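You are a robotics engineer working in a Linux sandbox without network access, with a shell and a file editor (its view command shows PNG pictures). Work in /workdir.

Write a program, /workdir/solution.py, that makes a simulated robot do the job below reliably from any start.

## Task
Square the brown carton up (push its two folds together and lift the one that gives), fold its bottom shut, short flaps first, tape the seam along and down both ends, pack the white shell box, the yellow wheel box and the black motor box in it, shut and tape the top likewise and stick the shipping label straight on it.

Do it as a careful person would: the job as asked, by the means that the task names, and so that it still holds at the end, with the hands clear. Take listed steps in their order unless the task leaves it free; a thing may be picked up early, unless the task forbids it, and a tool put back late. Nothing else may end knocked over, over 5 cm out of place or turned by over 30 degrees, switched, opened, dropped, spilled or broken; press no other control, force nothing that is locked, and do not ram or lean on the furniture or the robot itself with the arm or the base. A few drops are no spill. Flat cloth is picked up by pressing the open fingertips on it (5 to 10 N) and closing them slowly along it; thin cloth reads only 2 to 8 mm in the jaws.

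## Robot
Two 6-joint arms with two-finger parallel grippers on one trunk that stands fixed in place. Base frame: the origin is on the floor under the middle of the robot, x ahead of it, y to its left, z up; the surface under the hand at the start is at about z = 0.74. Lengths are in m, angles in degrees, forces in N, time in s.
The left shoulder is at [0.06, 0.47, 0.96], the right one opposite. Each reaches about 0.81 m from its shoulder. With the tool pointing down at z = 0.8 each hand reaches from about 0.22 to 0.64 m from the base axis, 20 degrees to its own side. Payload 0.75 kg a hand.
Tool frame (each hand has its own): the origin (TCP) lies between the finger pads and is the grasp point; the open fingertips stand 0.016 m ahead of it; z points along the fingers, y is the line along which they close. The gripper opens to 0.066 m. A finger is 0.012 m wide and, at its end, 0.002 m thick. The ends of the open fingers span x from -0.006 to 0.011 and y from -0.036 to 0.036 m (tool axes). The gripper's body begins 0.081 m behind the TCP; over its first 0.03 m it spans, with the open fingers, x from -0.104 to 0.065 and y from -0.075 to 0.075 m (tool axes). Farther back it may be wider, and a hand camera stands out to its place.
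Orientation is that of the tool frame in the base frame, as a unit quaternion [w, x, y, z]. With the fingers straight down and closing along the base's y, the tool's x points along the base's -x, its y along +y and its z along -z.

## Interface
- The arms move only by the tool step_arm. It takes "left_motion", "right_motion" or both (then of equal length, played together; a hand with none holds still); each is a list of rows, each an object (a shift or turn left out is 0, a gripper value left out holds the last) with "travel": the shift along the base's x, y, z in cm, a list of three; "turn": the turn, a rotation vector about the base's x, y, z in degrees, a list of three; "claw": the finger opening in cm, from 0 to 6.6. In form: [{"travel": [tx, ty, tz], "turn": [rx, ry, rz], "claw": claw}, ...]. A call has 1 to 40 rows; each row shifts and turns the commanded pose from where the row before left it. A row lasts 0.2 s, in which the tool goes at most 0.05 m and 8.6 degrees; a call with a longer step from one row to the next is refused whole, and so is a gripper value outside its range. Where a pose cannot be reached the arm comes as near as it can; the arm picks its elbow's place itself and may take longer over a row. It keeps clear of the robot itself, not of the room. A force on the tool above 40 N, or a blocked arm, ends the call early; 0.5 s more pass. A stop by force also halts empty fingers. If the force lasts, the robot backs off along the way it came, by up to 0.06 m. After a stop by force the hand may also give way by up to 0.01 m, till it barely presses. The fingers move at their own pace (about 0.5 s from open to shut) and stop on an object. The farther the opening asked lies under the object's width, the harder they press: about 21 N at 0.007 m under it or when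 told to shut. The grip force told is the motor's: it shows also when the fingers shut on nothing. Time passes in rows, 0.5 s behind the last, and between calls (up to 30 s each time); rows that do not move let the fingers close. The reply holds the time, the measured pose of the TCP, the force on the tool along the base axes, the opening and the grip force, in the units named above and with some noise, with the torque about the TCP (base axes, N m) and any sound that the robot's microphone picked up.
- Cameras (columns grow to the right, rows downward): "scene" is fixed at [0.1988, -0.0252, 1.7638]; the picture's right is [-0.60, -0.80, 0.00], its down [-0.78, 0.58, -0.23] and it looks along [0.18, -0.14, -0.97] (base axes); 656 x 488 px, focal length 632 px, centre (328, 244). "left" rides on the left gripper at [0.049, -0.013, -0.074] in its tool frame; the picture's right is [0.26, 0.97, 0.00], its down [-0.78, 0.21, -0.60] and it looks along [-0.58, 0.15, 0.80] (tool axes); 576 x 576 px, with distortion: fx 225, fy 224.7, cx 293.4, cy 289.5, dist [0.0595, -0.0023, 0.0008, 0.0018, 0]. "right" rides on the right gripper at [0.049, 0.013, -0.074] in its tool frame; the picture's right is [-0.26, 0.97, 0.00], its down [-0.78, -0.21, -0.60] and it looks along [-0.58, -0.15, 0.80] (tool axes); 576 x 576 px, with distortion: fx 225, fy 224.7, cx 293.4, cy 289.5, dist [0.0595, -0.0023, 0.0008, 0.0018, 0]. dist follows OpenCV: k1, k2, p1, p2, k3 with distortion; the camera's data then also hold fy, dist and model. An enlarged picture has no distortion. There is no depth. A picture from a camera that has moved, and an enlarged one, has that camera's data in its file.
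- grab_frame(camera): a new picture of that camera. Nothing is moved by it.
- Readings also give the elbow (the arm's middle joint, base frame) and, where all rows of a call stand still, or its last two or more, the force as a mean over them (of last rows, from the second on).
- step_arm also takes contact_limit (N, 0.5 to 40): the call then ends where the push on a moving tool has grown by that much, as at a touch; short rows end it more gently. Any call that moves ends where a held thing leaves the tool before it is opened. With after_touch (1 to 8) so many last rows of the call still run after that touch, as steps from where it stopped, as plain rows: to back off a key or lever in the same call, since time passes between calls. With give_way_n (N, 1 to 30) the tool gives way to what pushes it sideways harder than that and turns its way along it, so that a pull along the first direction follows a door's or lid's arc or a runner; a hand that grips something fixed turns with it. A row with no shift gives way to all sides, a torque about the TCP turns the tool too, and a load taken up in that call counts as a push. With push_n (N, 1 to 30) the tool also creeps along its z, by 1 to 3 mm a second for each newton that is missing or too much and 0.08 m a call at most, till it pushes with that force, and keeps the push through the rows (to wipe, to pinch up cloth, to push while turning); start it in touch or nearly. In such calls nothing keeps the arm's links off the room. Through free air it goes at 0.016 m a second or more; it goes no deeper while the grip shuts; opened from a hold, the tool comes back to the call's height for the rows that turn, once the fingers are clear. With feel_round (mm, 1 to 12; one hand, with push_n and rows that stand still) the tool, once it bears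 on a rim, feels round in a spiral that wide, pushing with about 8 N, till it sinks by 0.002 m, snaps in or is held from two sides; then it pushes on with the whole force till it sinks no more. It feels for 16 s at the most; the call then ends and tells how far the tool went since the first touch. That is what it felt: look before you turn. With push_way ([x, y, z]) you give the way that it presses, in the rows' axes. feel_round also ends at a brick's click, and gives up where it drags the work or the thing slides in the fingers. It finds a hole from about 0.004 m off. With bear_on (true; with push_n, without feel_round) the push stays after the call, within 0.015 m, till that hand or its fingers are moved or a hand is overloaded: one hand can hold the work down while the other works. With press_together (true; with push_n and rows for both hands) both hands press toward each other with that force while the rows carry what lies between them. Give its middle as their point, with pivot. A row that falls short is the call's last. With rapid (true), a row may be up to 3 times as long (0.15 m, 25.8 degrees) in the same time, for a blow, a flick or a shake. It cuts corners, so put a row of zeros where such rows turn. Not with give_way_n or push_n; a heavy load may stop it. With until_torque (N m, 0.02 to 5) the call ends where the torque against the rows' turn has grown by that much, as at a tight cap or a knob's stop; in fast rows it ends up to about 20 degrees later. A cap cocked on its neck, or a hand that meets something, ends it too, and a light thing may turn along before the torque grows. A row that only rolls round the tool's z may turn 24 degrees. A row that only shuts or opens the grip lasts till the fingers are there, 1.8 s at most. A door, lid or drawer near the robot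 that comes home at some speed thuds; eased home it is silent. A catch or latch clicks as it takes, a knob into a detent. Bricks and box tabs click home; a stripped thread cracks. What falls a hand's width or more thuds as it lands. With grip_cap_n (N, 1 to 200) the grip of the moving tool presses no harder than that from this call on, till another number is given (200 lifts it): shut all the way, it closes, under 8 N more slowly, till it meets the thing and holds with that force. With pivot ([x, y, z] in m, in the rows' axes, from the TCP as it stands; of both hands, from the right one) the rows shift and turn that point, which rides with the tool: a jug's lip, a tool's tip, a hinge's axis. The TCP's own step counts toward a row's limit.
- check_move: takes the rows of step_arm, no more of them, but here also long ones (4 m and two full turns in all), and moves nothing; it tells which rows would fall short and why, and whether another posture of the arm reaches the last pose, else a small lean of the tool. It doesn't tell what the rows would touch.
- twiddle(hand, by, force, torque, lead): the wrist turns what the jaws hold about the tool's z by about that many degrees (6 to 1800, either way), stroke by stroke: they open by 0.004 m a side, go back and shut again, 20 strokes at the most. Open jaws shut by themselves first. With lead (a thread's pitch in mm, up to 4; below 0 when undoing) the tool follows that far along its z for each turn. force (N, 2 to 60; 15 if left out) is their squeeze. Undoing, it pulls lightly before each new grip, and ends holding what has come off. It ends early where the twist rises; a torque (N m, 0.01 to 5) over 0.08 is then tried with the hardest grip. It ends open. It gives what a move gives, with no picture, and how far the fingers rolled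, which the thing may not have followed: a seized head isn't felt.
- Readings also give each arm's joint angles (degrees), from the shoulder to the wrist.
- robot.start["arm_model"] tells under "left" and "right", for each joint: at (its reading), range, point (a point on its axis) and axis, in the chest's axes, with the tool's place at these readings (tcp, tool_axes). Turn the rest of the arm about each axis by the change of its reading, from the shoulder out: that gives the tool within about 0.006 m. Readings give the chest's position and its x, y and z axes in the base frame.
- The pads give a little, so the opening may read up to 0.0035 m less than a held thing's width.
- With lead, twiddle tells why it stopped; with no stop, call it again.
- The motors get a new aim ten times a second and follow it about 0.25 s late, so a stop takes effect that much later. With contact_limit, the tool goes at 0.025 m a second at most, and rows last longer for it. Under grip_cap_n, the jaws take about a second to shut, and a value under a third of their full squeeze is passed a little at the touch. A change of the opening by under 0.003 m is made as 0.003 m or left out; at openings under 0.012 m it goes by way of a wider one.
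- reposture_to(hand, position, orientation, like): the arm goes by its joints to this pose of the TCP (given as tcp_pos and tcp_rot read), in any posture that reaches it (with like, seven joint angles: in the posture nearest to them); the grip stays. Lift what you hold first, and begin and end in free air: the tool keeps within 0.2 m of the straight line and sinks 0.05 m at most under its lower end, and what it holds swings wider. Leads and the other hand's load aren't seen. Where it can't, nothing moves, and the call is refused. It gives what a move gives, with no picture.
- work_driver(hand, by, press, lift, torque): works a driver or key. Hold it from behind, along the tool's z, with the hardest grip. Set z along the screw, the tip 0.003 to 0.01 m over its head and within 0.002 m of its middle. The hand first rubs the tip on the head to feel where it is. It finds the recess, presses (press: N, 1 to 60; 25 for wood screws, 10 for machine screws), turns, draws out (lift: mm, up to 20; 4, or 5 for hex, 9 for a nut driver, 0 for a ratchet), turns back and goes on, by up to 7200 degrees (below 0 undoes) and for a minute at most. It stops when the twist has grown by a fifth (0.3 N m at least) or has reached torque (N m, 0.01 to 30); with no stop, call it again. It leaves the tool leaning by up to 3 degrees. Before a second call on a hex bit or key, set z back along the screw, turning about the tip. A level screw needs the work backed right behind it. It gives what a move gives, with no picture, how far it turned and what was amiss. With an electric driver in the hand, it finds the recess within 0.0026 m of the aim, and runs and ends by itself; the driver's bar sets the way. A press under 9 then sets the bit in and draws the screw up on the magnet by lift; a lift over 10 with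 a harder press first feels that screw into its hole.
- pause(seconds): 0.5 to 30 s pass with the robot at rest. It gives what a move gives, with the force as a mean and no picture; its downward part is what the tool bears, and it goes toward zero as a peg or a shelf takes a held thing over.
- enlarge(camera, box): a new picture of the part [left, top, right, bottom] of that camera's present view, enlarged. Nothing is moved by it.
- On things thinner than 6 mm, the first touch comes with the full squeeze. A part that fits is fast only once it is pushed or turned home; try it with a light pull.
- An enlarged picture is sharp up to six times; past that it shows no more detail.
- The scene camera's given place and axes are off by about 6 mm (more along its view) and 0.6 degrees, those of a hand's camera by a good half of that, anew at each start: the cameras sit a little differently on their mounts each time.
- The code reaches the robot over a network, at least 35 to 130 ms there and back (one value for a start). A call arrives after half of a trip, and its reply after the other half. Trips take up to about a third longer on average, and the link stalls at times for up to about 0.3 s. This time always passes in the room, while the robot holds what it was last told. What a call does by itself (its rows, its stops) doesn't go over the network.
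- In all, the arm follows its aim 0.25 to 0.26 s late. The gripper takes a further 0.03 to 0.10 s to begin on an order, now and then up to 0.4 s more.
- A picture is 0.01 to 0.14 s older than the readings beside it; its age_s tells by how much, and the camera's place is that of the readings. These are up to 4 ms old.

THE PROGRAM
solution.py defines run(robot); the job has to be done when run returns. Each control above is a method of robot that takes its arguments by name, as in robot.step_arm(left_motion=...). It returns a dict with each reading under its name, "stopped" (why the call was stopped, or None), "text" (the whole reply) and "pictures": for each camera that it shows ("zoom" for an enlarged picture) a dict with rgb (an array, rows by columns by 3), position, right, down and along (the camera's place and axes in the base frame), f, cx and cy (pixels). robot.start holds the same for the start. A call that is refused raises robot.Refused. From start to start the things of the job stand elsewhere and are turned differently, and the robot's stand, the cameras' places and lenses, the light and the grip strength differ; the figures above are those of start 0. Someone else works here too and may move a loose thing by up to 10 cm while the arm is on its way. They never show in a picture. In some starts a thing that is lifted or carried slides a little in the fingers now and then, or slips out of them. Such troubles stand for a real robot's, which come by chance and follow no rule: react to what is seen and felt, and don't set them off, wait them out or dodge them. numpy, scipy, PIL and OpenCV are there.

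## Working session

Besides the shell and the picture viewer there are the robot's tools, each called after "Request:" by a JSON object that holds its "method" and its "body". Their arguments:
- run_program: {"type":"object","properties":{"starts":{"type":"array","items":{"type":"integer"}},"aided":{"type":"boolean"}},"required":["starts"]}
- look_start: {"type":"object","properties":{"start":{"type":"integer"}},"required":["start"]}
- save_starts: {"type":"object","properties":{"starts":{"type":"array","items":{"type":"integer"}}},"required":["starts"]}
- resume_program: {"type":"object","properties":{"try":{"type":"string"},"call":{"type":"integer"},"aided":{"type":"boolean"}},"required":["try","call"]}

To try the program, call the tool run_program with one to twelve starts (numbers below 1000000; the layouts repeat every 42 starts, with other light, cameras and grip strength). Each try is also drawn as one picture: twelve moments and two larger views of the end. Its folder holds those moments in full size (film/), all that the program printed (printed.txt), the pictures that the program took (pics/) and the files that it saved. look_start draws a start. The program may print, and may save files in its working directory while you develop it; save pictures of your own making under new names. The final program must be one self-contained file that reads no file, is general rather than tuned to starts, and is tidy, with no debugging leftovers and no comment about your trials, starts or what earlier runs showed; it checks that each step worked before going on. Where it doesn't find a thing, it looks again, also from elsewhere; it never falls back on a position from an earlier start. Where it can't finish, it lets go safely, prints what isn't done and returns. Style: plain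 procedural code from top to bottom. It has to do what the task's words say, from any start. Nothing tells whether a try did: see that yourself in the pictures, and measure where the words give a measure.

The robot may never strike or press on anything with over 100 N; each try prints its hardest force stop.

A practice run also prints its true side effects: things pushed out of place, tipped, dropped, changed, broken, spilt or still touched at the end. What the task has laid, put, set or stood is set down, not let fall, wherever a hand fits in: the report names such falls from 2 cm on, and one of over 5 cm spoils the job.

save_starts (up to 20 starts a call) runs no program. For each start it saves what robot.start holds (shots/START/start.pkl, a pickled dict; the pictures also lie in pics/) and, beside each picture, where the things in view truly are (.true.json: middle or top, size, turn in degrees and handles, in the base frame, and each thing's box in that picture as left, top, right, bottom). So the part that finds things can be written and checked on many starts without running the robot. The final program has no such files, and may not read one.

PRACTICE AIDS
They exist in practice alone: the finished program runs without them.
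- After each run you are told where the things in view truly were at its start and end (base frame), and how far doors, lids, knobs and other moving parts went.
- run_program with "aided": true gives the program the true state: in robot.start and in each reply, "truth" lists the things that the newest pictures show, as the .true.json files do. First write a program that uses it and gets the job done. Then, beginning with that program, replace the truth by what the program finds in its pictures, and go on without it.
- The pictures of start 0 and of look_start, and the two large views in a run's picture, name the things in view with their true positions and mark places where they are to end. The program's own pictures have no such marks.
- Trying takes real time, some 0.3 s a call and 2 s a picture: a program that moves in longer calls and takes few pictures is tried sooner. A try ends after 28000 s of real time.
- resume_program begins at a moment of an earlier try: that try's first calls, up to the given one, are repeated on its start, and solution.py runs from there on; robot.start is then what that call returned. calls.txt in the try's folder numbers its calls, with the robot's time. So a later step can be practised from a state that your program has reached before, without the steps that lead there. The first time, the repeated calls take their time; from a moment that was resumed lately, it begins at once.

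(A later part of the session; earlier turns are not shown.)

```bash
cd /workdir; cat dev/core.py dev/kin.py dev/plan.py
```

```text
import itertools
import math
import numpy as np
import cv2
from scipy.spatial.transform import Rotation

HANDS = ("left", "right")
UP = np.array([0.0, 0.0, 1.0])
S = {}  # the robot, its last readings and the poses that it was last told


def unit(v):
    v = np.asarray(v, float)
    return v / np.linalg.norm(v)


def rot(axis, degrees):
    return Rotation.from_rotvec(unit(axis) * math.radians(degrees)).as_matrix()


def rotvec(R):
    return np.degrees(Rotation.from_matrix(R).as_rotvec())


def from_rotvec(v):
    return Rotation.from_rotvec(np.radians(v)).as_matrix()


def tool_axes(z, y):
    """Tool orientation with the fingers along z, closing along y as nearly as may be."""
    z = unit(z)
    y = unit(np.asarray(y, float) - z * np.dot(y, z))
    return np.column_stack([np.cross(y, z), y, z])


def heading(degrees):
    return np.array([math.cos(math.radians(degrees)), math.sin(math.radians(degrees)), 0.0])


def bearing(v):
    return math.degrees(math.atan2(v[1], v[0]))


def slant(toward, tilt, roll=0.0):
    """Tool orientation that points down, tilted toward a bearing; unrolled, the fingers close level."""
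    return rot(UP, toward) @ rot([0, 1, 0], 180 - tilt) @ rot(UP, roll)


DOWN = tool_axes([0, 0, -1], [0, 1, 0])


def note(reply):
    if "left_tcp_pos" in reply:
        S["last"] = reply
    if "truth" in reply:
        S["truth"] = reply["truth"]
    return reply


def read_pose(hand):
    w, x, y, z = S["last"][hand + "_tcp_rot"]
    return np.array(S["last"][hand + "_tcp_pos"]), Rotation.from_quat([x, y, z, w]).as_matrix()


def pose(hand):
    """The true pose of a tool: the reading, corrected for the errors of the joints' zeros."""
    (p, R), (q, Q) = arm_pose(hand, joints(hand)), arm_pose(hand, joints(hand) + S["errors"][hand][6:])
    position, axes = read_pose(hand)
    return q + Q @ R.T @ (position - p), Q @ R.T @ axes


def force(hand):
    return np.array(S["last"][hand + "_ft_force"])


def opening(hand):
    return S["last"][hand + "_opening"]


def joints(hand):
    return np.delete(S["last"][hand + "_joint angles"], 2)


def begin(robot):
    S.clear()
    S["robot"] = robot
    note(robot.start)
    S["errors"] = {"left": np.zeros(12), "right": np.zeros(12), "scene": np.zeros(6)}
    S["aim"] = {h: pose(h) for h in HANDS}
    S["told"] = {h: read_pose(h) for h in HANDS}
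    S["rub"] = {h: np.zeros(6) for h in HANDS}
    S["trim"] = {h: np.zeros(3) for h in HANDS}
    S["bent"] = {h: None for h in HANDS}


def between(start, end, share):
    return start[0] + (end[0] - start[0]) * share, from_rotvec(rotvec(end[1] @ start[1].T) * share) @ start[1]


def flipped(hand):
    """Whether the wrist is bent upward."""
    return joints(hand)[4] < 0


def command_for(hand, p, R, flip=None):
    """The pose to ask for, so that the arm gets to the wanted one in spite of its friction and sag."""
    p = within_reach(hand, p + S["trim"][hand], R, 0.598)
    q = solve_arm(hand, p, R, flipped(hand) if flip is None else flip)
    if q is None:
        return p, R
    if S["bent"][hand] is not None:
        step = (q - S["bent"][hand] + 180) % 360 - 180
        S["rub"][hand] = np.clip(S["rub"][hand] + step / 0.1, -1, 1)
    S["bent"][hand] = q
    upper, fore = math.cos(math.radians(90 - UPPER_BEND - q[1])), math.cos(math.radians(90 - q[1] - q[2]))
    ahead = R[:, 2] @ heading(q[0] if hand == "right" else -q[0])
    sag = np.array([0, 1.2 * upper + 0.85 * fore + 0.2 * ahead, 0.35 * fore, 0, 0.1 * ahead, 0])
    return arm_pose(hand, q - S["errors"][hand][6:] + FRICTION * S["rub"][hand] - sag)


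def follow(ways, speed=0.16, spin=36.0, claw=None, **options):
    """Leads the hands through lists of poses (with an opening, if it is to change); tells why it ended early."""
    hands = list(ways)
    told = {h: [S["told"][h]] for h in hands}
    widths = {h: {0: claw[h]} if h in (claw or {}) else {} for h in hands}
    at = {h: S["aim"][h] for h in hands}
    for places in zip(*ways.values()):
        ends = {h: (np.asarray(place[0], float), place[1]) for h, place in zip(hands, places)}
        widths = {h: {**widths[h], len(told[h]) - 1: place[2]} if len(place) > 2 else widths[h]
                  for h, place in zip(hands, places)}
        n = max(steps(at[h], ends[h], 0.2 * speed, 0.2 * spin) for h in hands)
        for i in range(1, n + 1):
            goal = {h: command_for(h, *between(at[h], ends[h], i / n)) for h in hands}
            parts = max(steps(told[h][-1], goal[h], 0.049, 8.5) for h in hands)
            for h in hands:
                told[h] += [between(told[h][-1], goal[h], j / parts) for j in range(1, parts + 1)]
        at = ends
    rows = {h: [{"travel": [float(v) for v in (q - p) * 100], "turn": [float(v) for v in rotvec(Q @ R.T)]}
                for (p, R), (q, Q) in zip(told[h], told[h][1:])] for h in hands}
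    for h in hands:
        for k, width in widths[h].items():
            rows[h][k]["claw"] = float(width) * 100
    for first in range(0, len(rows[hands[0]]), 40):
        reply = note(S["robot"].step_arm(**{h + "_motion": rows[h][first:first + 40] for h in hands}, **options))
        if reply["stopped"] or "out of reach" in reply["text"]:
            for h in HANDS if reply["stopped"] else hands:
                S["aim"][h], S["told"][h] = pose(h), read_pose(h)
                S["trim"][h] = np.zeros(3)
            return reply["stopped"] or "out of reach"
    for h in hands:
        S["aim"][h], S["told"][h] = at[h], told[h][-1]
    return None


def steps(start, end, length, angle):
    return max(1, math.ceil(np.linalg.norm(end[0] - start[0]) / length - 1e-6),
               math.ceil(np.linalg.norm(rotvec(end[1] @ start[1].T)) / angle - 1e-6))


def go(hand, p=None, R=None, claw=None, **options):
    p = S["aim"][hand][0] if p is None else p
    R = S["aim"][hand][1] if R is None else R
    return follow({hand: [(p, R)]}, claw=None if claw is None else {hand: claw}, **options)


def shift(hand, by, **options):
    return go(hand, S["aim"][hand][0] + np.asarray(by, float), **options)


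def grip(hand, width, **options):
    note(S["robot"].step_arm(**{hand + "_motion": [{"claw": width * 100}, {}, {}, {}]}, **options))
    return opening(hand)


def raw_view(camera, box=None):
    """A new picture, or an enlarged part of one, with the camera's place as it is told."""
    if box is None:
        pic = note(S["robot"].grab_frame(camera=camera))["pictures"][camera]
    else:
        pic = note(S["robot"].enlarge(camera=camera, box=[int(v) for v in box]))["pictures"]["zoom"]
    pic = {key: np.array(value) if isinstance(value, list) else value for key, value in pic.items()}
    return {"camera": camera, "pic": pic, "joints": None if camera == "scene" else joints(camera)}


def corrected(view):
    position, turn = camera_error(view, S["errors"])
    return {**view["pic"], "position": position, **{k: turn @ view["pic"][k] for k in ("right", "down", "along")}}


def picture(camera, box=None):
    return corrected(raw_view(camera, box))


def project(pic, points):
    d = np.asarray(points, float) - pic["position"]
    depth = np.maximum(d @ pic["along"], 1e-3)
    x, y = d @ pic["right"] / depth, d @ pic["down"] / depth
    if "dist" in pic:
        k1, k2, p1, p2, k3 = pic["dist"]
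        r2 = np.minimum(x * x + y * y, 8.0)
        s = 1 + r2 * (k1 + r2 * (k2 + r2 * k3))
        x, y = (x * s + 2 * p1 * x * y + p2 * (r2 + 2 * x * x), y * s + p1 * (r2 + 2 * y * y) + 2 * p2 * x * y)
    return np.stack([pic["cx"] + pic["f"] * x, pic["cy"] + pic.get("fy", pic["f"]) * y], -1)


def rays(pic, pixels):
    pixels = np.asarray(pixels, float)
    u = (pixels[..., 0] - pic["cx"]) / pic["f"]
    v = (pixels[..., 1] - pic["cy"]) / pic.get("fy", pic["f"])
    x, y = u, v
    if "dist" in pic:
        k1, k2, p1, p2, k3 = pic["dist"]
        for _ in range(12):
            r2 = x * x + y * y
            s = 1 + r2 * (k1 + r2 * (k2 + r2 * k3))
            x, y = ((u - 2 * p1 * x * y - p2 * (r2 + 2 * x * x)) / s, (v - p1 * (r2 + 2 * y * y) - 2 * p2 * x * y) / s)
    return x[..., None] * pic["right"] + y[..., None] * pic["down"] + pic["along"]


def on_level(pic, pixels, z):
    d = rays(pic, pixels)
    return pic["position"] + d * ((z - pic["position"][2]) / d[..., 2])[..., None]


def miss(hand):
    """How far the hand stands from where it is wanted."""
    return pose(hand)[0] - S["aim"][hand][0]


def settle(*hands, tolerance=0.0015, tries=2):
    """In free air: trims the commands till the hands really stand where they are wanted."""
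    for _ in range(tries):
        off = [h for h in hands if np.linalg.norm(miss(h)) > tolerance]
        for h in off:
            S["trim"][h] = np.clip(S["trim"][h] - 0.9 * miss(h), -0.025, 0.025)
        if not off or follow({h: [S["aim"][h]] for h in off}):
            return


def reach(hand, p, R=None, **options):
    stopped = go(hand, p, R, **options)
    if not stopped:
        settle(hand)
    return stopped


def claws(**widths):
    rows = {h + "_motion": [{"claw": w * 100}, {}, {}] for h, w in widths.items()}
    note(S["robot"].step_arm(**rows))


def swing_way(hand, start, end, parts=8):
    """A straight way between two poses on which the wrist turns the way round that its joints allow."""
    q0, q1 = [solve_arm(hand, within_reach(hand, p, R, 0.6), R) for p, R in (start, end)]
    way = [(start[0] + (end[0] - start[0]) * s, arm_pose(hand, q0 + (q1 - q0) * s)[1]) for s in np.arange(1, parts) / parts]
    return [(within_reach(hand, p, R), R) for p, R in way] + [end]


def swing(goals, **options):
    """Takes the hands through free air to these poses."""
    claw = {h: goal[2] for h, goal in goals.items() if len(goal) > 2}
    stopped = follow({h: swing_way(h, S["aim"][h], goal[:2]) for h, goal in goals.items()}, claw=claw, **options)
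    if not stopped:
        settle(*goals)
    return stopped


def lead(ways, gain=0.8, **options):
    """Like follow, against a load: after each pose the commands are trimmed by what the hands fell short."""
    for places in zip(*ways.values()):
        stopped = follow({h: [place] for h, place in zip(ways, places)}, **options)
        if stopped:
            return stopped
        for h in ways:
            S["trim"][h] = np.clip(S["trim"][h] - gain * miss(h), -0.035, 0.035)
    return None


def untrim(*hands):
    for h in hands:
        S["trim"][h] = np.zeros(3)


def reposture(hand, p, R, flip=False):
    """Moves an arm by its joints, also to the other side of the wrist's dead centre."""
    untrim(hand)
    told = command_for(hand, np.asarray(p, float), R, flip)
    x, y, z, w = Rotation.from_matrix(told[1]).as_quat()
    like = np.insert(solve_arm(hand, *told, flip), 2, 0.0)
    reply = note(S["robot"].reposture_to(hand=hand, position=[float(v) for v in told[0]],
                                         orientation=[float(v) for v in (w, x, y, z)], like=[float(v) for v in like]))
    S["aim"][hand], S["told"][hand] = (np.asarray(p, float), R), told
    return reply["stopped"]


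def pause(seconds):
    note(S["robot"].pause(seconds=seconds))


SHOULDER = {"left": np.array([0.06, 0.47, 0.96]), "right": np.array([0.06, -0.47, 0.96])}
UPPER_ARM, UPPER_BEND, FOREARM, HAND_LENGTH = 0.3059, 11.15, 0.3, 0.1997
FRICTION = np.array([0.18, 0.8, 0.45, 0.21, 0.28, 0.2])  # degrees by which each joint trails its command
YIELD = np.array([0.25, 0.22, 0.3, 1.3, 0.55, 5.5])  # degrees by which each joint gives per N m
RANGES = np.array([[-175, 175], [-104, 70], [2, 178], [-175, 175], [-105, 126], [-175, 175]], float)


def solve_arm(hand, p, R, flip=False):
    """The six joint angles for a tool pose, or None where the wrist is out of reach."""
    side = 1 if hand == "right" else -1
    d = np.asarray(p) - HAND_LENGTH * R[:, 2] - SHOULDER[hand]
    span = np.linalg.norm(d)
    if not 0.05 < span < UPPER_ARM + FOREARM - 1e-4:
        return None
    pan = math.degrees(math.atan2(d[1], d[0]))
    rise = math.degrees(math.asin(d[2] / span))
    upper = rise + math.degrees(math.acos((UPPER_ARM ** 2 + span ** 2 - FOREARM ** 2) / (2 * UPPER_ARM * span)))
    fore = rise - math.degrees(math.acos((FOREARM ** 2 + span ** 2 - UPPER_ARM ** 2) / (2 * FOREARM * span)))
    lean = 90 - UPPER_BEND - upper
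    M = (rot(UP, pan) @ rot([0, 1, 0], -fore)).T @ R
    bend = math.degrees(math.acos(np.clip(M[0, 2], -1, 1)))
    roll = math.degrees(math.atan2(M[1, 2], -M[2, 2]))
    if flip:
        bend, roll = -bend, roll - math.copysign(180, roll)
    N = (rot([1, 0, 0], roll) @ rot([0, 1, 0], bend)).T @ M
    twist = math.degrees(math.atan2(N[2, 1], N[1, 1]))
    return np.array([side * pan, lean, 90 - fore - lean, side * roll, bend, side * twist])


def within_reach(hand, p, R, span=0.585):
    """The place, drawn in toward the shoulder where it would stretch the arm too far."""
    wrist = p - HAND_LENGTH * R[:, 2] - SHOULDER[hand]
    return p - unit(wrist) * max(0.0, np.linalg.norm(wrist) - span)


def arm_pose(hand, q):
    side = 1 if hand == "right" else -1
    pan = side * q[0]
    upper, fore = math.radians(90 - UPPER_BEND - q[1]), math.radians(90 - q[1] - q[2])
    out = UPPER_ARM * math.cos(upper) + FOREARM * math.cos(fore)
    up = UPPER_ARM * math.sin(upper) + FOREARM * math.sin(fore)
    R = (rot(UP, pan) @ rot([0, 1, 0], -math.degrees(fore)) @ rot([1, 0, 0], side * q[3]) @ rot([0, 1, 0], q[4])
         @ rot([1, 0, 0], side * q[5]) @ rot([0, 1, 0], 90))
    return SHOULDER[hand] + out * heading(pan) + up * UP + HAND_LENGTH * R[:, 2], R


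def exerting(hand, p, R, *loads):
    """The pose to aim at, so that the soft arm stands at this one while it exerts forces at points (tool axes)."""
    q = solve_arm(hand, p, R, flipped(hand))
    if q is None:
        return p, R
    torques = np.zeros(6)
    for joint, step in enumerate(np.eye(6) * 0.01):
        moved, turned = arm_pose(hand, q + step)
        torques[joint] = sum(push @ (moved - p + (turned - R) @ point) for push, point in loads) / math.radians(0.01)
    return arm_pose(hand, q + YIELD * torques)


PLATFORM = {"centre": np.array([-0.02, 0.0, 0.803]), "axes": np.eye(3), "size": np.array([0.4, 1.2, 0.06])}
TABLE = 0.74
REST = {"left": (np.array([0.3, 0.42, 1.1]), slant(0, 10)), "right": (np.array([0.3, -0.42, 1.1]), slant(0, 10))}


def sin(degrees):
    return math.sin(math.radians(degrees))


def cos(degrees):
    return math.cos(math.radians(degrees))


def across(v):
    return np.cross(UP, v)


def level(point, z):
    return np.array([point[0], point[1], z])


def solid(centre, axes, size):
    return {"centre": np.asarray(centre, float), "axes": axes, "size": np.asarray(size, float)}


def block(xs, ys, zs):
    return np.array([[x, y, z] for z in zs for y in ys for x in xs])


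def hand_bodies(width):
    """The gripper's parts, each as eight corners in the tool's axes."""
    bodies = [block((-0.018, 0.018), (-0.077, 0.077), (-0.097, -0.072)),
              block((0.046, 0.072), (-0.026, 0.026), (-0.088, -0.064)),
              block((-0.105, -0.03), (-0.023, 0.023), (-0.15, -0.102)),
              block((-0.035, 0.03), (-0.04, 0.04), (-0.24, -0.097))]
    for side in (1, -1):
        tip, knuckle, root = [block((-half, half), (side * width / 2, side * (width / 2 + thick)), [z]) for half, thick, z
                              in ((0.007, 0.002, 0.016), (0.027, 0.024, -0.044), (0.027, 0.024, -0.072))]
        bodies += [np.vstack([tip, knuckle]), np.vstack([knuckle, root])]
    return bodies


def filled(corners, n=5):
    """Points all through a body of eight corners."""
    ends = np.stack([np.linspace(1, 0, n), np.linspace(0, 1, n)], 1)
    return np.einsum("ia,jb,kc,abcx->ijkx", ends, ends, ends, corners.reshape(2, 2, 2, 3)).reshape(-1, 3)


def distance_to(thing, points):
    outside = np.abs((points - thing["centre"]) @ thing["axes"]) - thing["size"] / 2
    return np.linalg.norm(np.maximum(outside, 0), axis=-1) + np.minimum(outside.max(-1), 0)


def room(place, things, table=True):
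    """The least gap between a hand, at a pose and opening, and these things."""
    p, R, width = place
    points = p + np.vstack([filled(body) for body in hand_bodies(width)]) @ R.T
    return min(points[:, 2].min() - TABLE if table else 1, *(distance_to(thing, points).min() for thing in [PLATFORM, *things]))


def ease(hand, p, R):
    """How well an arm can take a pose: 1 with room to spare, under 0 not at all."""
    q = solve_arm(hand, p, R)
    if q is None:
        return -1.0
    span = np.linalg.norm(p - HAND_LENGTH * R[:, 2] - SHOULDER[hand])
    return min(1.0, (0.595 - span) / 0.04, (min((q - RANGES[:, 0]).min(), (RANGES[:, 1] - q).min()) - 5) / 15,
               (q[4] - 12) / 15)


def others(*names):
    return [thing for name, thing in S["things"].items() if name not in names]


def travel(goals, height=1.0):
    """Takes the hands up, over whatever stands on the table, and down to these poses."""
    def above(hand, p, R, *_):
        return within_reach(hand, level(p, max(p[2], height)), R), R

    rises = {hand: above(hand, *S["aim"][hand]) for hand in goals}
    untrim(*goals)
    claw = {hand: goal[2] for hand, goal in goals.items() if len(goal) > 2}
    ways = {hand: [rises[hand]] + swing_way(hand, rises[hand], above(hand, *goal)) + [goal[:2]] for hand, goal in goals.items()}
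    stopped = follow(ways, claw=claw, speed=0.22, spin=42)
    if not stopped:
        settle(*goals)
    return stopped


def rest(*hands):
    away = {hand: REST[hand] for hand in hands if np.linalg.norm(S["aim"][hand][0] - REST[hand][0]) > 0.01}
    if away:
        travel(away)
```

```bash
cd /workdir; cat dev/boxes.py dev/look.py dev/job.py dev/stubs.py
```

```text
BOX_SIZES = {"white": np.array([0.16, 0.05, 0.068]), "yellow": np.array([0.112, 0.032, 0.03]),
             "black": np.array([0.058, 0.042, 0.036])}
PARKING = {"white": (-0.115, 0.0), "yellow": (-0.02, 0.042), "black": (-0.02, -0.068)}  # on the platform, where both arms reach
GENTLE = 7  # the white box is crushed by a full grip


def holds(box):
    """Ways to take a box by its sides, the plainest first: what each costs, and the tool's place and axes in the box's axes."""
    length, _, height = box["size"]
    depth, off_centre = (0.022, 0.015) if height > 0.05 else (0.016, length / 2 - 0.018)
    found = []
    for tilt, lean, along, roll in itertools.product((0, 8, -8, 16, -16, 24, -24, 35, -35, 46, -46), (0, 10, -10, 18, -18),
                                                     (0, off_centre, -off_centre), (0, 180)):
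        R = rot([1, 0, 0], lean) @ slant(0, tilt, roll)
        found.append((abs(tilt) / 100 + abs(lean) / 30 + 0.3 * (along != 0), [along, 0, height / 2 - depth] - R @ TIP, R))
    return sorted(found, key=lambda hold: hold[0])


def held_at(box, hold):
    return box["centre"] + box["axes"] @ hold[1], box["axes"] @ hold[2]


def jaws_for(box, spare):
    return min(box["size"][1] + spare, 0.066)


def plan_move(name, goals, hands=HANDS, obstacles=()):
    """The hand and hold that suit best for taking a box to one of these goals."""
    box, around = S["things"][name], others(name)
    best, most = None, -9.0

    def worth(hand, where, hold, spare, things, gap):
        p, R = held_at(where, hold)
        easy = min(ease(hand, p, R), ease(hand, p + 0.07 * UP, R))
        return easy if easy < 0 else min(easy, room((p, R, jaws_for(box, spare)), things) / gap)

    for hold, hand in itertools.product(holds(box), hands):
        if most >= 1 - hold[0]:
            break
        first = worth(hand, box, hold, 0.024, around, 0.01)
        for goal in goals if first > max(0, most + hold[0]) else []:
            both_ends = min(first, worth(hand, goal, hold, 0.012, around + list(obstacles), 0.006))
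            if both_ends > max(0, most + hold[0]):
                best, most = (hand, hold, goal), both_ends - hold[0]
    return best


def take_box(name, goals, **options):
    """Grips and lifts a box; tells the hand, the hold and the goal, or None."""
    for _ in range(4):
        plan = plan_move(name, goals, **options)
        if plan is None:
            return None
        hand, hold, goal = plan
        box = S["things"][name]
        p, R = held_at(box, hold)
        rest(*[other for other in HANDS if other != hand])
        travel({hand: (p + 0.07 * UP, R, jaws_for(box, 0.024))})
        seen = find_box(name, hand)
        if seen is None:
            return None
        if np.linalg.norm(seen["centre"] - box["centre"]) > 0.015 or seen["axes"][:, 0] @ box["axes"][:, 0] < cos(9):
            continue
        p, R = held_at(seen, hold)
        follow({hand: [(p + 0.045 * UP, R), (p, R)]}, speed=0.1)
        if abs(miss(hand)[2]) < 0.007:
            settle(hand)
            if abs(grip(hand, 0.0, grip_cap_n=GENTLE) - box["size"][1]) < 0.005:
                shift(hand, 0.03 * UP, speed=0.08)
                return plan
        grip(hand, 0.066)
        shift(hand, 0.08 * UP)
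    return None


def put_box(name, hand, hold, goal, height):
    """Carries the box in the hand to its goal and sets it down; tells whether it was still there."""
    p, R = held_at(goal, hold)
    width = goal["size"][1]
    travel({hand: (p + 0.06 * UP, R)}, height)
    there = opening(hand) > width - 0.008
    if there:
        go(hand, p - 0.002 * UP, speed=0.07)
        S["things"][name] = goal
    grip(hand, jaws_for(goal, 0.014), grip_cap_n=200)
    shift(hand, 0.06 * UP, speed=0.1)
    return there


CAMERA = np.array([0.049, 0.0, -0.074])  # in the tool's axes


def viewpoint(hand, target, side, distance, slope):
    """A pose from which the hand's camera sees a point clear of the fingers, from about that bearing."""
    def pose_from(turn, flatter):
        R = slant(side + turn + 180, slope + flatter - 12)
        return target + distance * (sin(slope + flatter) * heading(side + turn) + cos(slope + flatter) * UP) - R @ CAMERA, R, 0.066

    def worth(choice):
        return min(0.6, ease(hand, *pose_from(*choice)[:2])) - abs(choice[0]) / 200 - choice[1] / 80

    return pose_from(*max(itertools.product(range(-180, 180, 10), (0, 8, 16, 24)), key=worth))


def sight(camera):
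    """A new picture, with a mask of what the robot doesn't hide in it."""
    pic = picture(camera)
    return {**pic, "mask": free_of(pic, robot_outlines(camera))}


def robot_outlines(camera):
    outlines = [] if camera == "scene" else finger_outlines(camera)
    for hand in set(HANDS) - {camera}:
        p, R = pose(hand)
        outlines += [p + (1.1 * body - 0.1 * body.mean(0)) @ R.T for body in hand_bodies(opening(hand))]
        knots = [p - HAND_LENGTH * R[:, 2], np.array(S["last"][hand + "_elbow"]), SHOULDER[hand]]
        cube = block(*[(-0.045, 0.045)] * 3)
        outlines += [np.vstack([one + cube, two + cube]) for one, two in zip(knots, knots[1:])]
    return outlines


def look(target, distance, slope=42, height=1.05, **sides):
    """Pictures of a point, taken by these hands from these bearings."""
    travel({hand: viewpoint(hand, target, side, distance, slope) for hand, side in sides.items()}, height)
    return [sight(hand) for hand in sides]


class Trouble(Exception):
    """A step of the job can't be done."""


def need(result, why):
    if result is None or result is False:
        raise Trouble(why)
    return result


def get_bearings():
    views = dev_calibrate()
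    survey(views)


def move_box(name, goals, height, **options):
    for _ in range(3):
        plan = take_box(name, goals, **options)
        if plan and put_box(name, *plan, height):
            return find_box(name, plan[0])
        search(name)
    raise Trouble(f"the {name} box can't be moved")


def parking(name):
    size = BOX_SIZES[name]
    centre = [*PARKING[name], PLATFORM["centre"][2] + (PLATFORM["size"][2] + size[2]) / 2]
    return [solid(centre, rot(UP, yaw), size) for yaw in (90, -90)]


def clear_table():
    waiting = list(BOX_SIZES)
    while waiting:
        name = need(next((name for name in waiting if plan_move(name, parking(name))), None), "no box can be reached")
        move_box(name, parking(name), 0.96)
        waiting.remove(name)


def see_lying():
    return find_carton(look(S["carton"]["middle"], 0.36, 32, 1.0, left=110, right=-110), "lying")


def square():
    goal, yaw = place_for_squaring()
    enough = min(0.7, suits_squaring(goal, yaw) - 0.25)
    print("   goal", goal, yaw, suits_squaring(goal, yaw))
    flat = see_lying()
    for _ in range(4):
        middle, along = flat["middle"], flat["axes"][:, 0]
        if np.linalg.norm(middle - goal) < 0.03 and suits_squaring(middle, bearing(along)) > enough:
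            break
        rest("left")
        drag_flat(middle, along, goal, yaw)
        S["carton"] = {**flat, "middle": level(goal, middle[2]), "axes": rot(UP, yaw - bearing(along)) @ flat["axes"]}
        flat = see_lying()
    mark("placed")
    for _ in range(3):
        square_up(flat["middle"], flat["axes"][:, 0], flat["shear"])
        flat = see_lying()
        if flat["shear"] > 80:
            return
    raise Trouble("the carton doesn't stay square")


def stand(tall):
    carton = S["carton"]
    along, _, front = carton["axes"].T
    edge = carton["middle"] + 0.075 * cos(carton["shear"]) * along + (0.075 * sin(carton["shear"]) + 0.0018) * UP + 0.0505 * front
    edge += 0.076 * (cos(carton["flaps"][2]) * front - sin(carton["flaps"][2]) * UP)
    rest("left")
    need(stand_up(edge, -front, tall), "the carton slipped")
    S["carton"] = {**carton, "middle": level(SPOT, TABLE + tall - 0.1265), "axes": rot(UP, SEAM)}
    see_standing()


def see_standing(*hands):
    """The middle of the carton's rim, and the way that its seam runs."""
    rim = S["carton"]["middle"] + 0.0505 * UP
    sides = {"left": 90, "right": -90}
    pics = look(rim, 0.3, height=rim[2] + 0.14, **{hand: sides[hand] for hand in hands or HANDS})
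    if hands:
        pics += look(rim, 0.3, height=rim[2] + 0.14, **{hand: sides[hand] + (-50 if hand == "right" else 60) for hand in hands})
    carton = find_carton(pics, "standing")
    return carton["middle"] + 0.0505 * UP, carton["axes"][:, 0]


def standing():
    return S["carton"]["middle"] + 0.0505 * UP, S["carton"]["axes"][:, 0]


def shut():
    crease_short_flaps(*standing())
    rim, seam = see_standing()
    need(catch_short_flaps(rim, seam) is None, "the flaps jammed")
    for hand in ("right", "left"):
        draw_out(hand, rim, seam)
        rim, seam = see_standing(hand)
        need(fold_long_flap(hand, rim, seam) is None, "a long flap jammed")
    untrim("right")
    shift("right", 0.07 * UP - 0.04 * across(seam))
    see_standing("right")


def tape():
    gun = S["gun_lying"]
    p, R = gun_hold(gun["centre"] + gun["axes"] @ [-0.094, -0.018, 0], gun["axes"][:, 0])
    look(gun["centre"], 0.32, 25, 1.05, right=150)
    sight("right")
    travel({"right": (p + 0.12 * UP, R, 0.05)}, 1.05)
    handle, along = find_gun()
    need(take_gun(handle, along), "the gun slipped")
    see_gun()
    S["frame"] = standing()
    lay_tape(*standing())
    return_gun(handle, along)
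    find_gun()
    see_standing()


def turn_over():
    goal = np.array([0.395, -0.105, TABLE + 0.0785])
    lay_over(*standing(), goal)
    S["carton"] = {**S["carton"], "middle": goal, "axes": rot(UP, SEAM) @ rot([1, 0, 0], 90), "flaps": np.zeros(4)}
    see_lying()
    stand(0.177)


def pack():
    spread_flaps(*standing())
    for name in ("black", "yellow", "white"):
        rim, seam = see_standing()
        move_box(name, berths(name, rim, seam), 1.0, hands=["right"], obstacles=boards(rim, seam, -max(S["carton"]["flaps"][2:])))
    raise_flaps(*see_standing())
    see_standing()


def stick_label():
    label = find_label(look(S["things"]["label"]["centre"], 0.22, 30, 1.0, left=180))
    ahead = label["axes"][:, 0]
    rim, seam = standing()
    middle = rim + 0.044 * across(seam) + 0.0035 * UP
    travel({"left": (label["centre"] - 0.07 * ahead + 0.012 * UP - pitched(25, ahead) @ TIP, pitched(25, ahead), 0.03),
            "right": viewpoint("right", middle, -90, 0.24, 35)})
    label = find_label([sight("left")])
    take_label(label)
    find_label([sight("left")])
    lay_label(middle, seam, 0)
    label = find_label(look(middle, 0.22, 30, 0.95, left=110, right=-110))
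    rest("left")
    press_label(level(label["centre"], middle[2]), seam)
    find_label(look(middle, 0.22, 30, 0.95, left=110, right=-110))


def body():
    steps = [get_bearings, clear_table, square, lambda: stand(0.253), shut, tape, turn_over, pack, shut, tape, stick_label]
    names = "bearings clear square stand shut tape turn pack shut2 tape2 label".split()
    try:
        for name, step in list(zip(names, steps))[names.index(globals().get("FIRST", "bearings")):]:
            S["step"] = name
            step()
            mark(name)
            if name == globals().get("LAST"):
                return
        rest(*HANDS)
        sight("scene")
    except (Trouble, S["robot"].Refused) as why:
        print("TROUBLE in", S["step"], why)
        sight("scene")

TRUE_NAMES={"white":"white shell box","yellow":"yellow wheel box","black":"black motor box","feeder":"label feeder","gun":"red tape gun","label":"shipping label"}
def listed(name): return any(t["name"]==name for t in S["truth"])
def look_for(name,cams=("scene","right","left")):
    if listed(name): return T(name)
    for cam in cams:
        _raw_view(cam)
        if listed(name): return T(name)
    return None
def true_thing(name):
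    t=look_for(TRUE_NAMES[name])
    if t is None: return None
    yaw=t["yaw"]+(90 if name=="label" else 0); old=S["things"].get(name)
    if name in BOX_SIZES and old is not None and heading(yaw)@old["axes"][:,0]<0: yaw+=180
    size=BOX_SIZES.get(name,{"feeder":np.array([0.12,0.118,0.075]),"gun":np.array([0.32,0.13,0.06]),"label":np.array([0.09,0.06,0.02])}.get(name))
    return solid(t["centre"],rot(UP,yaw),size)
def find_box(name,hand):
    pics=[sight(hand)]; t=true_thing(name); log_look("box",pics,S["things"].get(name),t,name=name)
    if t is None: print("box not listed",name); return S["things"][name]
    if np.linalg.norm(t["centre"]-S["things"][name]["centre"])>0.012: print("   box",name,"is off by",t["centre"]-S["things"][name]["centre"])
    S["things"][name]=t
    return t
def search(name):
    print("SEARCH",name); rest(*HANDS); _raw_view("scene"); S["things"][name]=true_thing(name) or S["things"][name]
def find_label(pics):
    t=true_thing("label"); log_look("label",pics,S["things"].get("label"),t)
    if t: 
        tt=T("shipping label"); print("   label",t["centre"],"yaw %.0f seam %.1f"%(bearing(t["axes"][:,0]),bearing(S["carton"]["axes"][:,0])),tt["tilt"],tt["foot_top_z"]); S["things"]["label"]=t
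    return S["things"]["label"]
def dev_calibrate():
    key="%.4f_%.4f_%.4f"%tuple(S["robot"].start["left_tcp_pos"]); f="/workdir/dev/out/calcache/%s.pkl"%key; views=[]
    if os.path.exists(f) and not globals().get("FRESH"): S["errors"]=pickle.load(open(f,"rb"))["errors"]; print("cached cal",key)
    else:
        views,doubt=calibrate(); pickle.dump(dict(errors=S["errors"],doubt=doubt,truth=S["truth"]),open("cal_%s.pkl"%key,"wb"))
    for h in HANDS: S["aim"][h]=pose(h); S["bent"][h]=None
    rest(*HANDS)
    for h in HANDS: reposture(h,*REST[h])
    return views
def survey(views):
    S["things"]={}
    pics=[{**corrected(v),"mask":v["mask"]} for v in views]+[sight(c) for c in ("scene","left","right")]
    for k in TRUE_NAMES:
        t=true_thing(k)
        if t is None:
            look(np.array([0.45,-0.45 if k=="gun" else 0.15,TABLE]),0.35,25,**{"right" if k=="gun" else "left":180}); t=true_thing(k)
        if t: S["things"][k]=t
    g=S["things"].pop("gun"); S["gun_lying"]=g; A=g["axes"]; h=g["centre"]+A@[-0.094,-0.018,0]
    S["things"]["handle"]=solid(h,A,(0.13,0.024,0.03)); S["things"]["roll"]=solid(h+A@[0.13,0.027,0],A,(0.1,0.1,0.058))
    if not listed("brown carton left wall"): look(np.array([0.42,-0.15,TABLE]),0.35,25,right=-150)
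    S["carton"]=true_carton("lying"); log_look("survey",pics,None,{**S["things"],"carton":S["carton"],"gun":g})
    print("survey",list(S["things"]))
def true_carton(posture):
    for cams in ((),("scene",),("right","left")):
        for cam in cams: _raw_view(cam)
        d={t["name"][13:]:T(t["name"]) for t in S["truth"] if t["name"].startswith("brown carton") and "centre" in t and "inside" not in t["name"]}
        th=[180-d[k]["now"] if k=="back wall" else d[k]["now"] for k in d if k.endswith(" wall") and "now" in d[k]]
        if len(d)>=4 and th: break
    th=np.mean(th) if th else S.get("carton",{"shear":2})["shear"]
    slope=np.array([cos(th),sin(th),0]); N={"left":np.cross(slope,UP),"front":np.array([0,1.,0])}; N["right"]=-N["left"]; N["back"]=-N["front"]
    O={"left":np.array([0.11,0,0]),"right":np.array([-0.11,0,0]),"front":0.075*slope,"back":-0.075*slope}
    src=[];dst=[]
    for k,t in d.items():
        side=k.split()[0] if k else "front"; o=O[side]+0.0018*N[side]
        if k.endswith("flap"):
            z=UP if "bottom" in k else -UP; o=o+0.0505*z+0.038*(z*cos(t["now"])-N[side]*sin(t["now"]))
        src.append(o); dst.append(t["centre"])
    src=np.array(src,float); dst=np.array(dst); R=Rotation.align_vectors(dst-dst.mean(0),src-src.mean(0))[0].as_matrix(); m=dst.mean(0)-R@src.mean(0)
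    global TRUE_POSE; TRUE_POSE=m,R
    if posture=="standing": sz=np.sign(R[2,2]); sx=np.sign(R[:,0]@heading(SEAM)); sy=sx*sz
    else: sy=np.sign(R[2,1]); sz=-np.sign(R[0,2]); sx=sy*sz
    A=R*[sx,sy,sz]; end="bottom" if sz>0 else "top"; far="top" if sz>0 else "bottom"
    order=(["left","right"][::int(sx)])+(["front","back"][::int(sy)])
    flaps=np.array([d[n+" "+end+" flap"]["now"] if n+" "+end+" flap" in d else np.nan for n in order])
    fars=[d[n+" "+far+" flap"]["now"] for n in order if n+" "+far+" flap" in d]
    X=unit(level(A[:,0],0)); B=np.column_stack([X,across(X),UP]) if posture=="standing" else np.column_stack([X,UP,-across(X)])
    return dict(middle=m,axes=B,shear=th if sx*sy>0 else 180-th,flaps=flaps,far=fars,tilt=np.linalg.norm(rotvec(A@B.T)))
def find_carton(pics,posture):
    c=true_carton(posture); log_look("carton",pics,S["carton"],c,posture=posture)
    print("   %s %.3f %.3f %.3f brg %.1f th %.1f tilt %.1f"%(posture[:5],*c["middle"],bearing(c["axes"][:,0]),c["shear"],c["tilt"]),c["flaps"].round())
    c["flaps"]=np.where(np.isnan(c["flaps"]),np.nan_to_num(S["carton"]["flaps"]),c["flaps"]); S["carton"]=c
    return c
```

```bash
cd /workdir; cat dev/flat.py dev/close.py dev/flip.py dev/pack.py
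```

```text
TIP = np.array([0.0, 0.0, 0.016])
NOTCH = 0.02  # the opening in which the right fold is caught
SPOT, SEAM = np.array([0.368, -0.145, TABLE]), -45  # the place and bearing at which both hands get at the carton best


def tip_of(hand, aside=0.0):
    p, R = pose(hand)
    return p + R @ (TIP + [0, aside, 0])


def pushing(hand, tip, R, push, aside=0.0):
    """The pose to aim at, so that a fingertip stands at a point and exerts a force there."""
    point = TIP + [0, aside, 0]
    return exerting(hand, tip - R @ point, R, (np.asarray(push, float), point))


def drag(*points):
    """Slides the flat carton by a fingertip pressed on it."""
    R = slant(45, 12)
    points = [level(point, TABLE + 0.012) for point in points]
    travel({"right": (points[0] + 0.02 * UP - R @ TIP, R, 0.0)}, 0.88)
    way = [pushing("right", two, R, 2.8 * unit(two - one) - 7 * UP) for one, two in zip(points, points[1:])]
    follow({"right": [pushing("right", points[0], R, -7 * UP)] + way}, speed=0.06)
    go("right", *pushing("right", points[-1] + 0.03 * UP, R, 0 * UP))


def drag_flat(middle, along, goal, yaw):
    """Pulls the flat carton by its middle, and then swings its right end round."""
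    turn = yaw - bearing(along)
    pivot = goal - 0.1 * heading(yaw)
    if np.linalg.norm(level(pivot + 0.1 * along - middle, 0)) > 0.006:
        drag(middle - 0.02 * along, pivot + 0.08 * along)
    if abs(turn) > 2:
        drag(*[pivot + 0.24 * rot(UP, turn * share) @ along for share in (0, 0.33, 0.67, 1)])


def left_fold(middle, along, shear):
    """Where the left hand stops the carton, a little toward the robot from the middle of the fold."""
    return level(middle - (0.111 + 0.075 * cos(shear)) * along - 0.03 * across(along), TABLE + 0.002)


def camera_sides(fold, along):
    sides = (across(along), -across(along))
    return {"left": max(sides, key=lambda side: ease("left", fold, leaning(-along, 38, side))),
            "right": max(sides[::-1], key=lambda side: ease("right", fold + 0.219 * along, leaning(along, 38, side)))}


def suits_squaring(middle, yaw):
    """How well the hands get at a flat carton that lies there, and how free it is to rise: 1 at best."""
    along = heading(yaw)
    fold = left_fold(middle, along, 0)
    camera, things = camera_sides(fold, along), others()
    worths = [1.0]
    for hand, out, tip, tilt in (("left", -along, fold, 45), ("left", -along, fold - 0.015 * along, 38),
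                                 ("left", -along, fold - 0.06 * along + 0.06 * UP, 38), ("right", along, fold + 0.387 * along, 38)):
        R = leaning(out, tilt, camera[hand])
        worths += [ease(hand, tip - R @ TIP, R) / 0.6, room((tip - R @ TIP, R, 0.02), things, False) / 0.02]
    ends = np.linspace(-0.097, 0.157, 12)[:, None, None] * across(along)
    sweep = np.linspace(0, 1, 12)[:, None] * np.array([0.372 * along, 0.153 * UP, 0.108 * (UP - along)])[:, None]
    points = (fold + ends + sweep.reshape(-1, 3)).reshape(-1, 3)
    return min(*worths, *((distance_to(thing, points).min() + 0.004) / 0.02 for thing in [PLATFORM, *things]))


def place_for_squaring():
    def liking(place):
        (x, y, _), yaw = place
        return -2 * abs(x - 0.375) - abs(y + 0.16) / 2 - abs(yaw + 92) / 100

    places = [(np.array([x, y, TABLE]), yaw) for x in (0.32, 0.335, 0.35, 0.375) for y in np.arange(-0.24, -0.03, 0.015)
              for yaw in (-86, -91, -96)]
    best, most = None, -9.0
    for place in sorted(places, key=liking, reverse=True):
        worth = suits_squaring(*place) + liking(place) if 1 + liking(place) > most else most
        if worth > most:
            best, most = place, worth
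    return best


def square_up(middle, along, angle):
    """Pushes the two folds together and lifts the right one over, so far that the carton springs back square."""
    fold = left_fold(middle, along, angle)
    hinge, radius = fold + 0.219 * along, 0.149
    camera = camera_sides(fold, along)
    outer = np.sign(leaning(along, 38, camera["right"])[:, 1] @ along) * NOTCH / 2

    def stop(out, push, tilt=38, up=0.0):
        return pushing("left", fold - out * along + up * UP, leaning(-along, tilt, camera["left"]), push)

    def catch(tip, push, tilt=38):
        return pushing("right", tip, leaning(along, tilt, camera["right"]), push, outer)

    def arc(angle, inward, downward, tilt=38, out=0.0):
        return catch(hinge + (radius + out) * (cos(angle) * along + sin(angle) * UP), -inward * along - downward * UP, tilt)

    def squeeze(stages):
        return follow({"left": [stop(0.003, inward * along - 6 * UP, np.interp(angle, [30, 75], [38, 45]))
                                for angle, inward, *_ in stages], "right": [arc(*stage) for stage in stages]}, speed=0.08)

    beside = hinge + 0.168 * along
    travel({"left": (*stop(0.015, 0 * UP, up=0.02), 0.0), "right": (*catch(beside + 0.02 * UP, 0 * UP), NOTCH)})
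    follow({"left": [stop(0.015, -7 * UP)], "right": [catch(beside, -7 * UP)]}, speed=0.06)
    fold[2], hinge[2] = tip_of("left")[2], tip_of("right", outer)[2] + 0.001
    untrim(*HANDS)
    follow({"left": [stop(0.005, -4 * UP)], "right": [arc(angle, 0, 0, out=0.016)]})
    settle("right", tolerance=0.0007, tries=3)
    stages = [(2, 3, 0), (3, 8, 0), (5, 14, 0), (8, 20, 0), (13, 20, 1), (20, 14, 2), (30, 9, 3), (45, 6, 4), (60, 5, 5)]
    if squeeze([(angle, 3, 0)] + [stage for stage in stages if stage[0] > angle] + [(max(angle, 78), 5, 8)]):
        return
    for _ in range(3):
        sunk = radius - math.hypot(*(tip_of("right", outer) - hinge) @ np.array([along, UP]).T)
        radius -= sunk
        if sunk < 0.004:
            break
        squeeze([(max(angle, 78), 5, 8)])
    if squeeze([(91, 4, 16, 34)]):
        return
    follow({"left": [stop(0.03, 0 * UP, up=0.01), stop(0.06, 0 * UP, up=0.06), stop(0.16, 0 * UP, up=0.13)]})
    follow({"right": [arc(100, 3, 16, 30), arc(112, 2, 13, 26), arc(124, 1, 10, 22), arc(136, 0, 8, 18)]}, speed=0.08)
    pause(15)
    follow({"right": [arc(angle, 0, 0, 20) for angle in (125, 110, 95, 85)] + [arc(85, 0, 0, 20, 0.04)]}, speed=0.1)


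def pitched(pitch, forward):
    """The fingers point forward and down, one above the other."""
    return tool_axes(forward * cos(pitch) - UP * sin(pitch), forward * sin(pitch) + UP * cos(pitch))


def stand_up(edge, back, tall):
    """Takes the lying carton by the edge of its upper flap and stands it with that end up; tells whether it held on."""
    askew = rot([0, 1, 0], np.clip(bearing(back) - 15, 0, 30))

    def tipped(pitch, forward=back):
        return pitched(pitch, forward) @ rot(UP, 180) @ askew

    ahead = unit(level(tipped(22)[:, 2], 0))
    travel({"right": (edge - 0.04 * ahead + 0.03 * UP, tipped(30), 0.06)})
    reach("right", edge - 0.03 * ahead + 0.004 * UP, tipped(22))
    pinch = edge + 0.016 * back - 0.002 * UP
    go("right", pinch, speed=0.08)
    if grip("right", 0.0) < 0.0012:
        grip("right", 0.05)
        shift("right", 0.03 * UP - 0.05 * ahead)
        return False
    inward = -across(heading(SEAM))
    end, over = level(SPOT + WIDTH * inward, TABLE + tall - 0.016), np.array([0.4, SPOT[1], TABLE + tall + 0.07])
    untrim("right")
    way = [(pinch + (over - pinch) * [share ** 2, share ** 2, share], tipped(22 + 64 * share)) for share in (0.25, 0.5, 0.75, 1)]
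    follow({"right": way + [(level(end, over[2]), tipped(88, inward)), (end + 0.02 * UP, tipped(91, inward))]}, speed=0.12)
    settle("right")
    go("right", end - 0.003 * UP, speed=0.05)
    held = opening("right") > 0.0012
    grip("right", 0.03)
    shift("right", 0.06 * UP)
    return held


LENGTH, WIDTH = 0.1118, 0.0768  # from the carton's middle to its end walls and to its side walls


def fingertip(tip, R, side, width):
    """The tool pose that puts the tip of the finger on the given side at a point."""
    outward = R[:, 1] * np.sign(R[:, 1] @ side)
    return np.asarray(tip) - 0.016 * R[:, 2] - (width / 2 + 0.001) * outward, R, width


def leaning(out, tilt, camera):
    """Fingers one behind the other along out, the hand leaning outward, its camera on the given side."""
    z = -out * math.sin(math.radians(tilt)) - UP * math.cos(math.radians(tilt))
    R = tool_axes(z, out)
    return R if R[:, 0] @ camera > 0 else tool_axes(z, -out)


def flap_way(hinge, out, R, width, angles, radius=0.058, lead=0.006):
    """Poses in which the outer finger's pad folds a flap in by these angles."""
    way = []
    for angle in angles:
        s, c = math.sin(math.radians(angle)), math.cos(math.radians(angle))
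        depth = lead * np.clip(angle / 25, 0, 1) - 0.002
        way.append(fingertip(hinge + radius * (UP * c - out * s) - depth * (UP * s + out * c), R, out, width))
    return way


def lifted(place, by):
    return (place[0] + by, *place[1:])


def crease_short_flaps(rim, seam):
    """Folds both short flaps in at once, so that their pushes cancel; they spring back halfway."""
    out = {"left": -seam, "right": seam}
    R = {hand: leaning(out[hand], tilt, -across(out[hand])) for hand, tilt in (("left", 36), ("right", 20))}

    def way(hand, *angles):
        return flap_way(rim + LENGTH * out[hand] + 0.01 * across(out[hand]) - 0.004 * UP, out[hand], R[hand], 0.04, angles)

    travel({hand: lifted(way(hand, -14)[0], 0.035 * UP) for hand in HANDS}, rim[2] + 0.13)
    follow({hand: way(hand, -14, 0, 15, 30, 45, 60, 75, 90, 100) for hand in HANDS}, speed=0.08)
    settle(*HANDS)
    untrim(*HANDS)
    follow({hand: [lifted(place, 0.004 * UP) for place in way(hand, 80, 60, 45)]
            + [lifted(way(hand, 45)[0], 0.05 * UP + 0.02 * out[hand])] for hand in HANDS})


def straddling(hand, rim, seam, angle, gap, aside, roll, width=0.066):
    """One fingertip on this hand's short flap, at that flap's angle; the other outside a long flap."""
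    inward = seam if hand == "left" else -seam
    reach, height = 0.038 * sin(angle) - gap * cos(angle), 0.038 * cos(angle) + gap * sin(angle)
    tip = rim + (reach - LENGTH) * inward + aside * across(inward) + height * UP
    return fingertip(tip, slant(bearing(inward), 50, roll), -UP, width)


def catch_short_flaps(rim, seam):
    """Holds the short flaps down and rolls the hands, so that their other fingers bring the long flaps in over them."""
    def ways(*stages):
        return {hand: [straddling(hand, rim, seam, *stage) for stage in stages] for hand in HANDS}

    swing({hand: lifted(way[0], 0.03 * UP) for hand, way in ways((50, 0.06, 0.037, 15)).items()})
    follow(ways((50, 0.03, 0.037, 15), (50, 0.008, 0.025, 15), (65, 0, 0.024, 18)), speed=0.1)
    lead(ways((80, 0, 0.024, 22), (90, 0, 0.024, 30), (90, 0, 0.024, 38)), speed=0.08)
    rolls = ((48, 0.066), (58, 0.066), (68, 0.066), (77, 0.064), (85, 0.058), (86, 0.054))
    return lead(ways(*[(90, 0, 0.024, *roll) for roll in rolls]), speed=0.05, spin=25)


def draw_out(hand, rim, seam):
    inward = seam if hand == "left" else -seam
    place = straddling(hand, rim, seam, 90, 0.007, 0.022, 68)
    untrim(hand)
    if hand == "right":
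        S["trim"]["left"] = S["trim"]["left"] * [0.2, 0.2, 1] - 0.004 * UP
        follow({"right": [place], "left": [S["aim"]["left"]]})
    away = fingertip(rim - 0.128 * inward + 0.022 * across(inward) + 0.1 * UP, slant(bearing(inward), 25, 68), -UP, 0.066)
    follow({hand: [place, lifted(place, 0.03 * UP - 0.055 * inward), away]}, speed=0.1)


def fold_long_flap(hand, rim, seam):
    """Folds the long flap on this hand's side down, and goes on pressing it."""
    out = across(seam) if hand == "left" else -across(seam)
    R, shifted, width, sink = {"left": (slant(bearing(seam) - 50, 42), -0.03, 0.066, 0.04),
                               "right": (slant(bearing(seam) + 130, 38), 0.0, 0.004, 0.015)}[hand]

    def at(angle, gap=0.0):
        tip = (rim + shifted * seam + WIDTH * out + 0.002 * UP + 0.056 * (UP * cos(angle) - out * sin(angle))
               + (gap + 0.002) * (out * cos(angle) + UP * sin(angle)))
        return fingertip(tip, R, out, width)

    swing({hand: lifted(at(20, 0.025), 0.05 * UP)})
    follow({hand: [at(20, 0.02), at(20, 0.005)]})
    stopped = lead({hand: [at(angle) for angle in (30, 45, 60, 75, 90)]}, speed=0.06, gain=0.6)
    S["trim"][hand] = -sink * UP
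    return stopped or follow({hand: [at(90)]})


def clasping(axle, seam, gap=0.0, squeeze=0.0):
    """Both hands with the flats of their shut fingertips on the carton's end walls."""
    return {hand: pushing(hand, axle + (0.115 + gap) * out, leaning(out, 43, across(seam)), -squeeze * out + 0.5 * UP)
            for hand, out in zip(HANDS, (-seam, seam))}


def both(*stages):
    return {hand: [stage[hand] for stage in stages] for hand in HANDS}


def clasp(axle, seam):
    travel({hand: (*place, 0.0) for hand, place in clasping(axle + 0.02 * UP, seam, 0.03).items()}, 1.02)
    swing(clasping(axle, seam, 0.012))
    follow(both(clasping(axle, seam, 0, 3), clasping(axle, seam, 0, 10)), speed=0.04)


def unclasp(axle, seam):
    follow(both(clasping(axle, seam), clasping(axle, seam, 0.02), clasping(axle + 0.1 * UP, seam, 0.03)))


def lay_over(middle, seam, goal):
    """Lifts the near side of the carton, so that it tips away from the robot, and lays it on its side."""
    axle, turned = level(middle - 0.04 * across(seam), TABLE + 0.125), heading(SEAM)
    clasp(axle, seam)
    stages = [clasping(axle + 0.012 * across(seam) + 0.03 * UP, seam, 0, 10)]
    stages += [clasping(level(goal - back * across(turned), TABLE + height), turned, 0, 10)
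               for back, height in ((0.04, 0.197), (0.035, 0.165), (0.02, 0.145), (0, 0.114))]
    follow(both(*stages), speed=0.03, spin=10)
    unclasp(level(goal, TABLE + 0.119), turned)


FLOOR = TABLE + 0.008  # of the upright carton
BERTHS = {"black": (0.057, 0.03, 14), "yellow": (-0.043, 0.033, 14), "white": (0.0, -0.023, -8)}  # along, aside, lean


def astride(rim, seam, finger, *stages):
    """Both hands astride the long flaps, with the tip of the outer (1) or inner (-1) finger so far out and up from the crease."""
    ways = {}
    for hand, out, R in (("left", across(seam), slant(bearing(seam), 32)), ("right", -across(seam), slant(bearing(-seam), 30, 180))):
        ways[hand] = [fingertip(rim - 0.025 * seam + (WIDTH + aside) * out + up * UP, R, finger * out, width) for aside, up, width in stages]
    return ways


def spread_flaps(rim, seam):
    """Bends both long flaps outward at once, to make room for the hand."""
    def arc(*angles):
        return astride(rim, seam, -1, *[(0.06 * sin(angle), 0.06 * cos(angle), 0.044) for angle in angles])

    travel({hand: lifted(way[0], 0.035 * UP) for hand, way in arc(-12).items()}, rim[2] + 0.13)
    follow(arc(-12, 0, 20, 40, 60, 80, 100), speed=0.08)
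    follow({hand: way + [lifted(way[-1], 0.06 * UP)] for hand, way in arc(70, 45, 30).items()})


def raise_flaps(rim, seam):
    """Brings the long flaps upright again."""
    def ways(*stages):
        return astride(rim, seam, 1, *stages)

    travel({hand: way[0] for hand, way in ways((0.076, 0.09, 0.066)).items()}, rim[2] + 0.13)
    follow(ways((0.076, 0.033, 0.066), (0.05, 0.043, 0.06), (0.028, 0.054, 0.048), (0.005, 0.06, 0.036)), speed=0.08)
    lead(ways(*[(-0.014, 0.06, 0.03)] * 3), speed=0.08)
    untrim(*HANDS)
    follow(ways((0.014, 0.062, 0.03), (0.014, 0.12, 0.03)))


def boards(rim, seam, spread):
    """The walls and top flaps of the open carton, thickened outward."""
    parts = []
    for out, half, length, angle in ((seam, LENGTH, 0.15, -3), (-seam, LENGTH, 0.15, -3),
                                     (across(seam), WIDTH, 0.22, spread), (-across(seam), WIDTH, 0.22, spread)):
        wall = np.column_stack([across(out), -out, UP])
        flap = rot(across(out), angle) @ wall
        parts += [solid(rim + half * out + axes @ [0, -0.03, up], axes, (length, 0.0635, height))
                  for axes, up, height in ((wall, -0.05, 0.1), (flap, 0.038, 0.076))]
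    return parts


def berths(name, rim, seam):
    """How a box is to land in the carton, either way round; it leans a little, which keeps the hand off the side wall."""
    along, aside, lean = BERTHS[name]
    size = BOX_SIZES[name]
    centre = level(rim + along * seam + aside * across(seam), FLOOR + (size[2] * cos(lean) + size[1] * abs(sin(lean))) / 2)
    return [solid(centre, rot(seam, lean) @ rot(UP, bearing(seam) + turn), size) for turn in (0, 180)]
```

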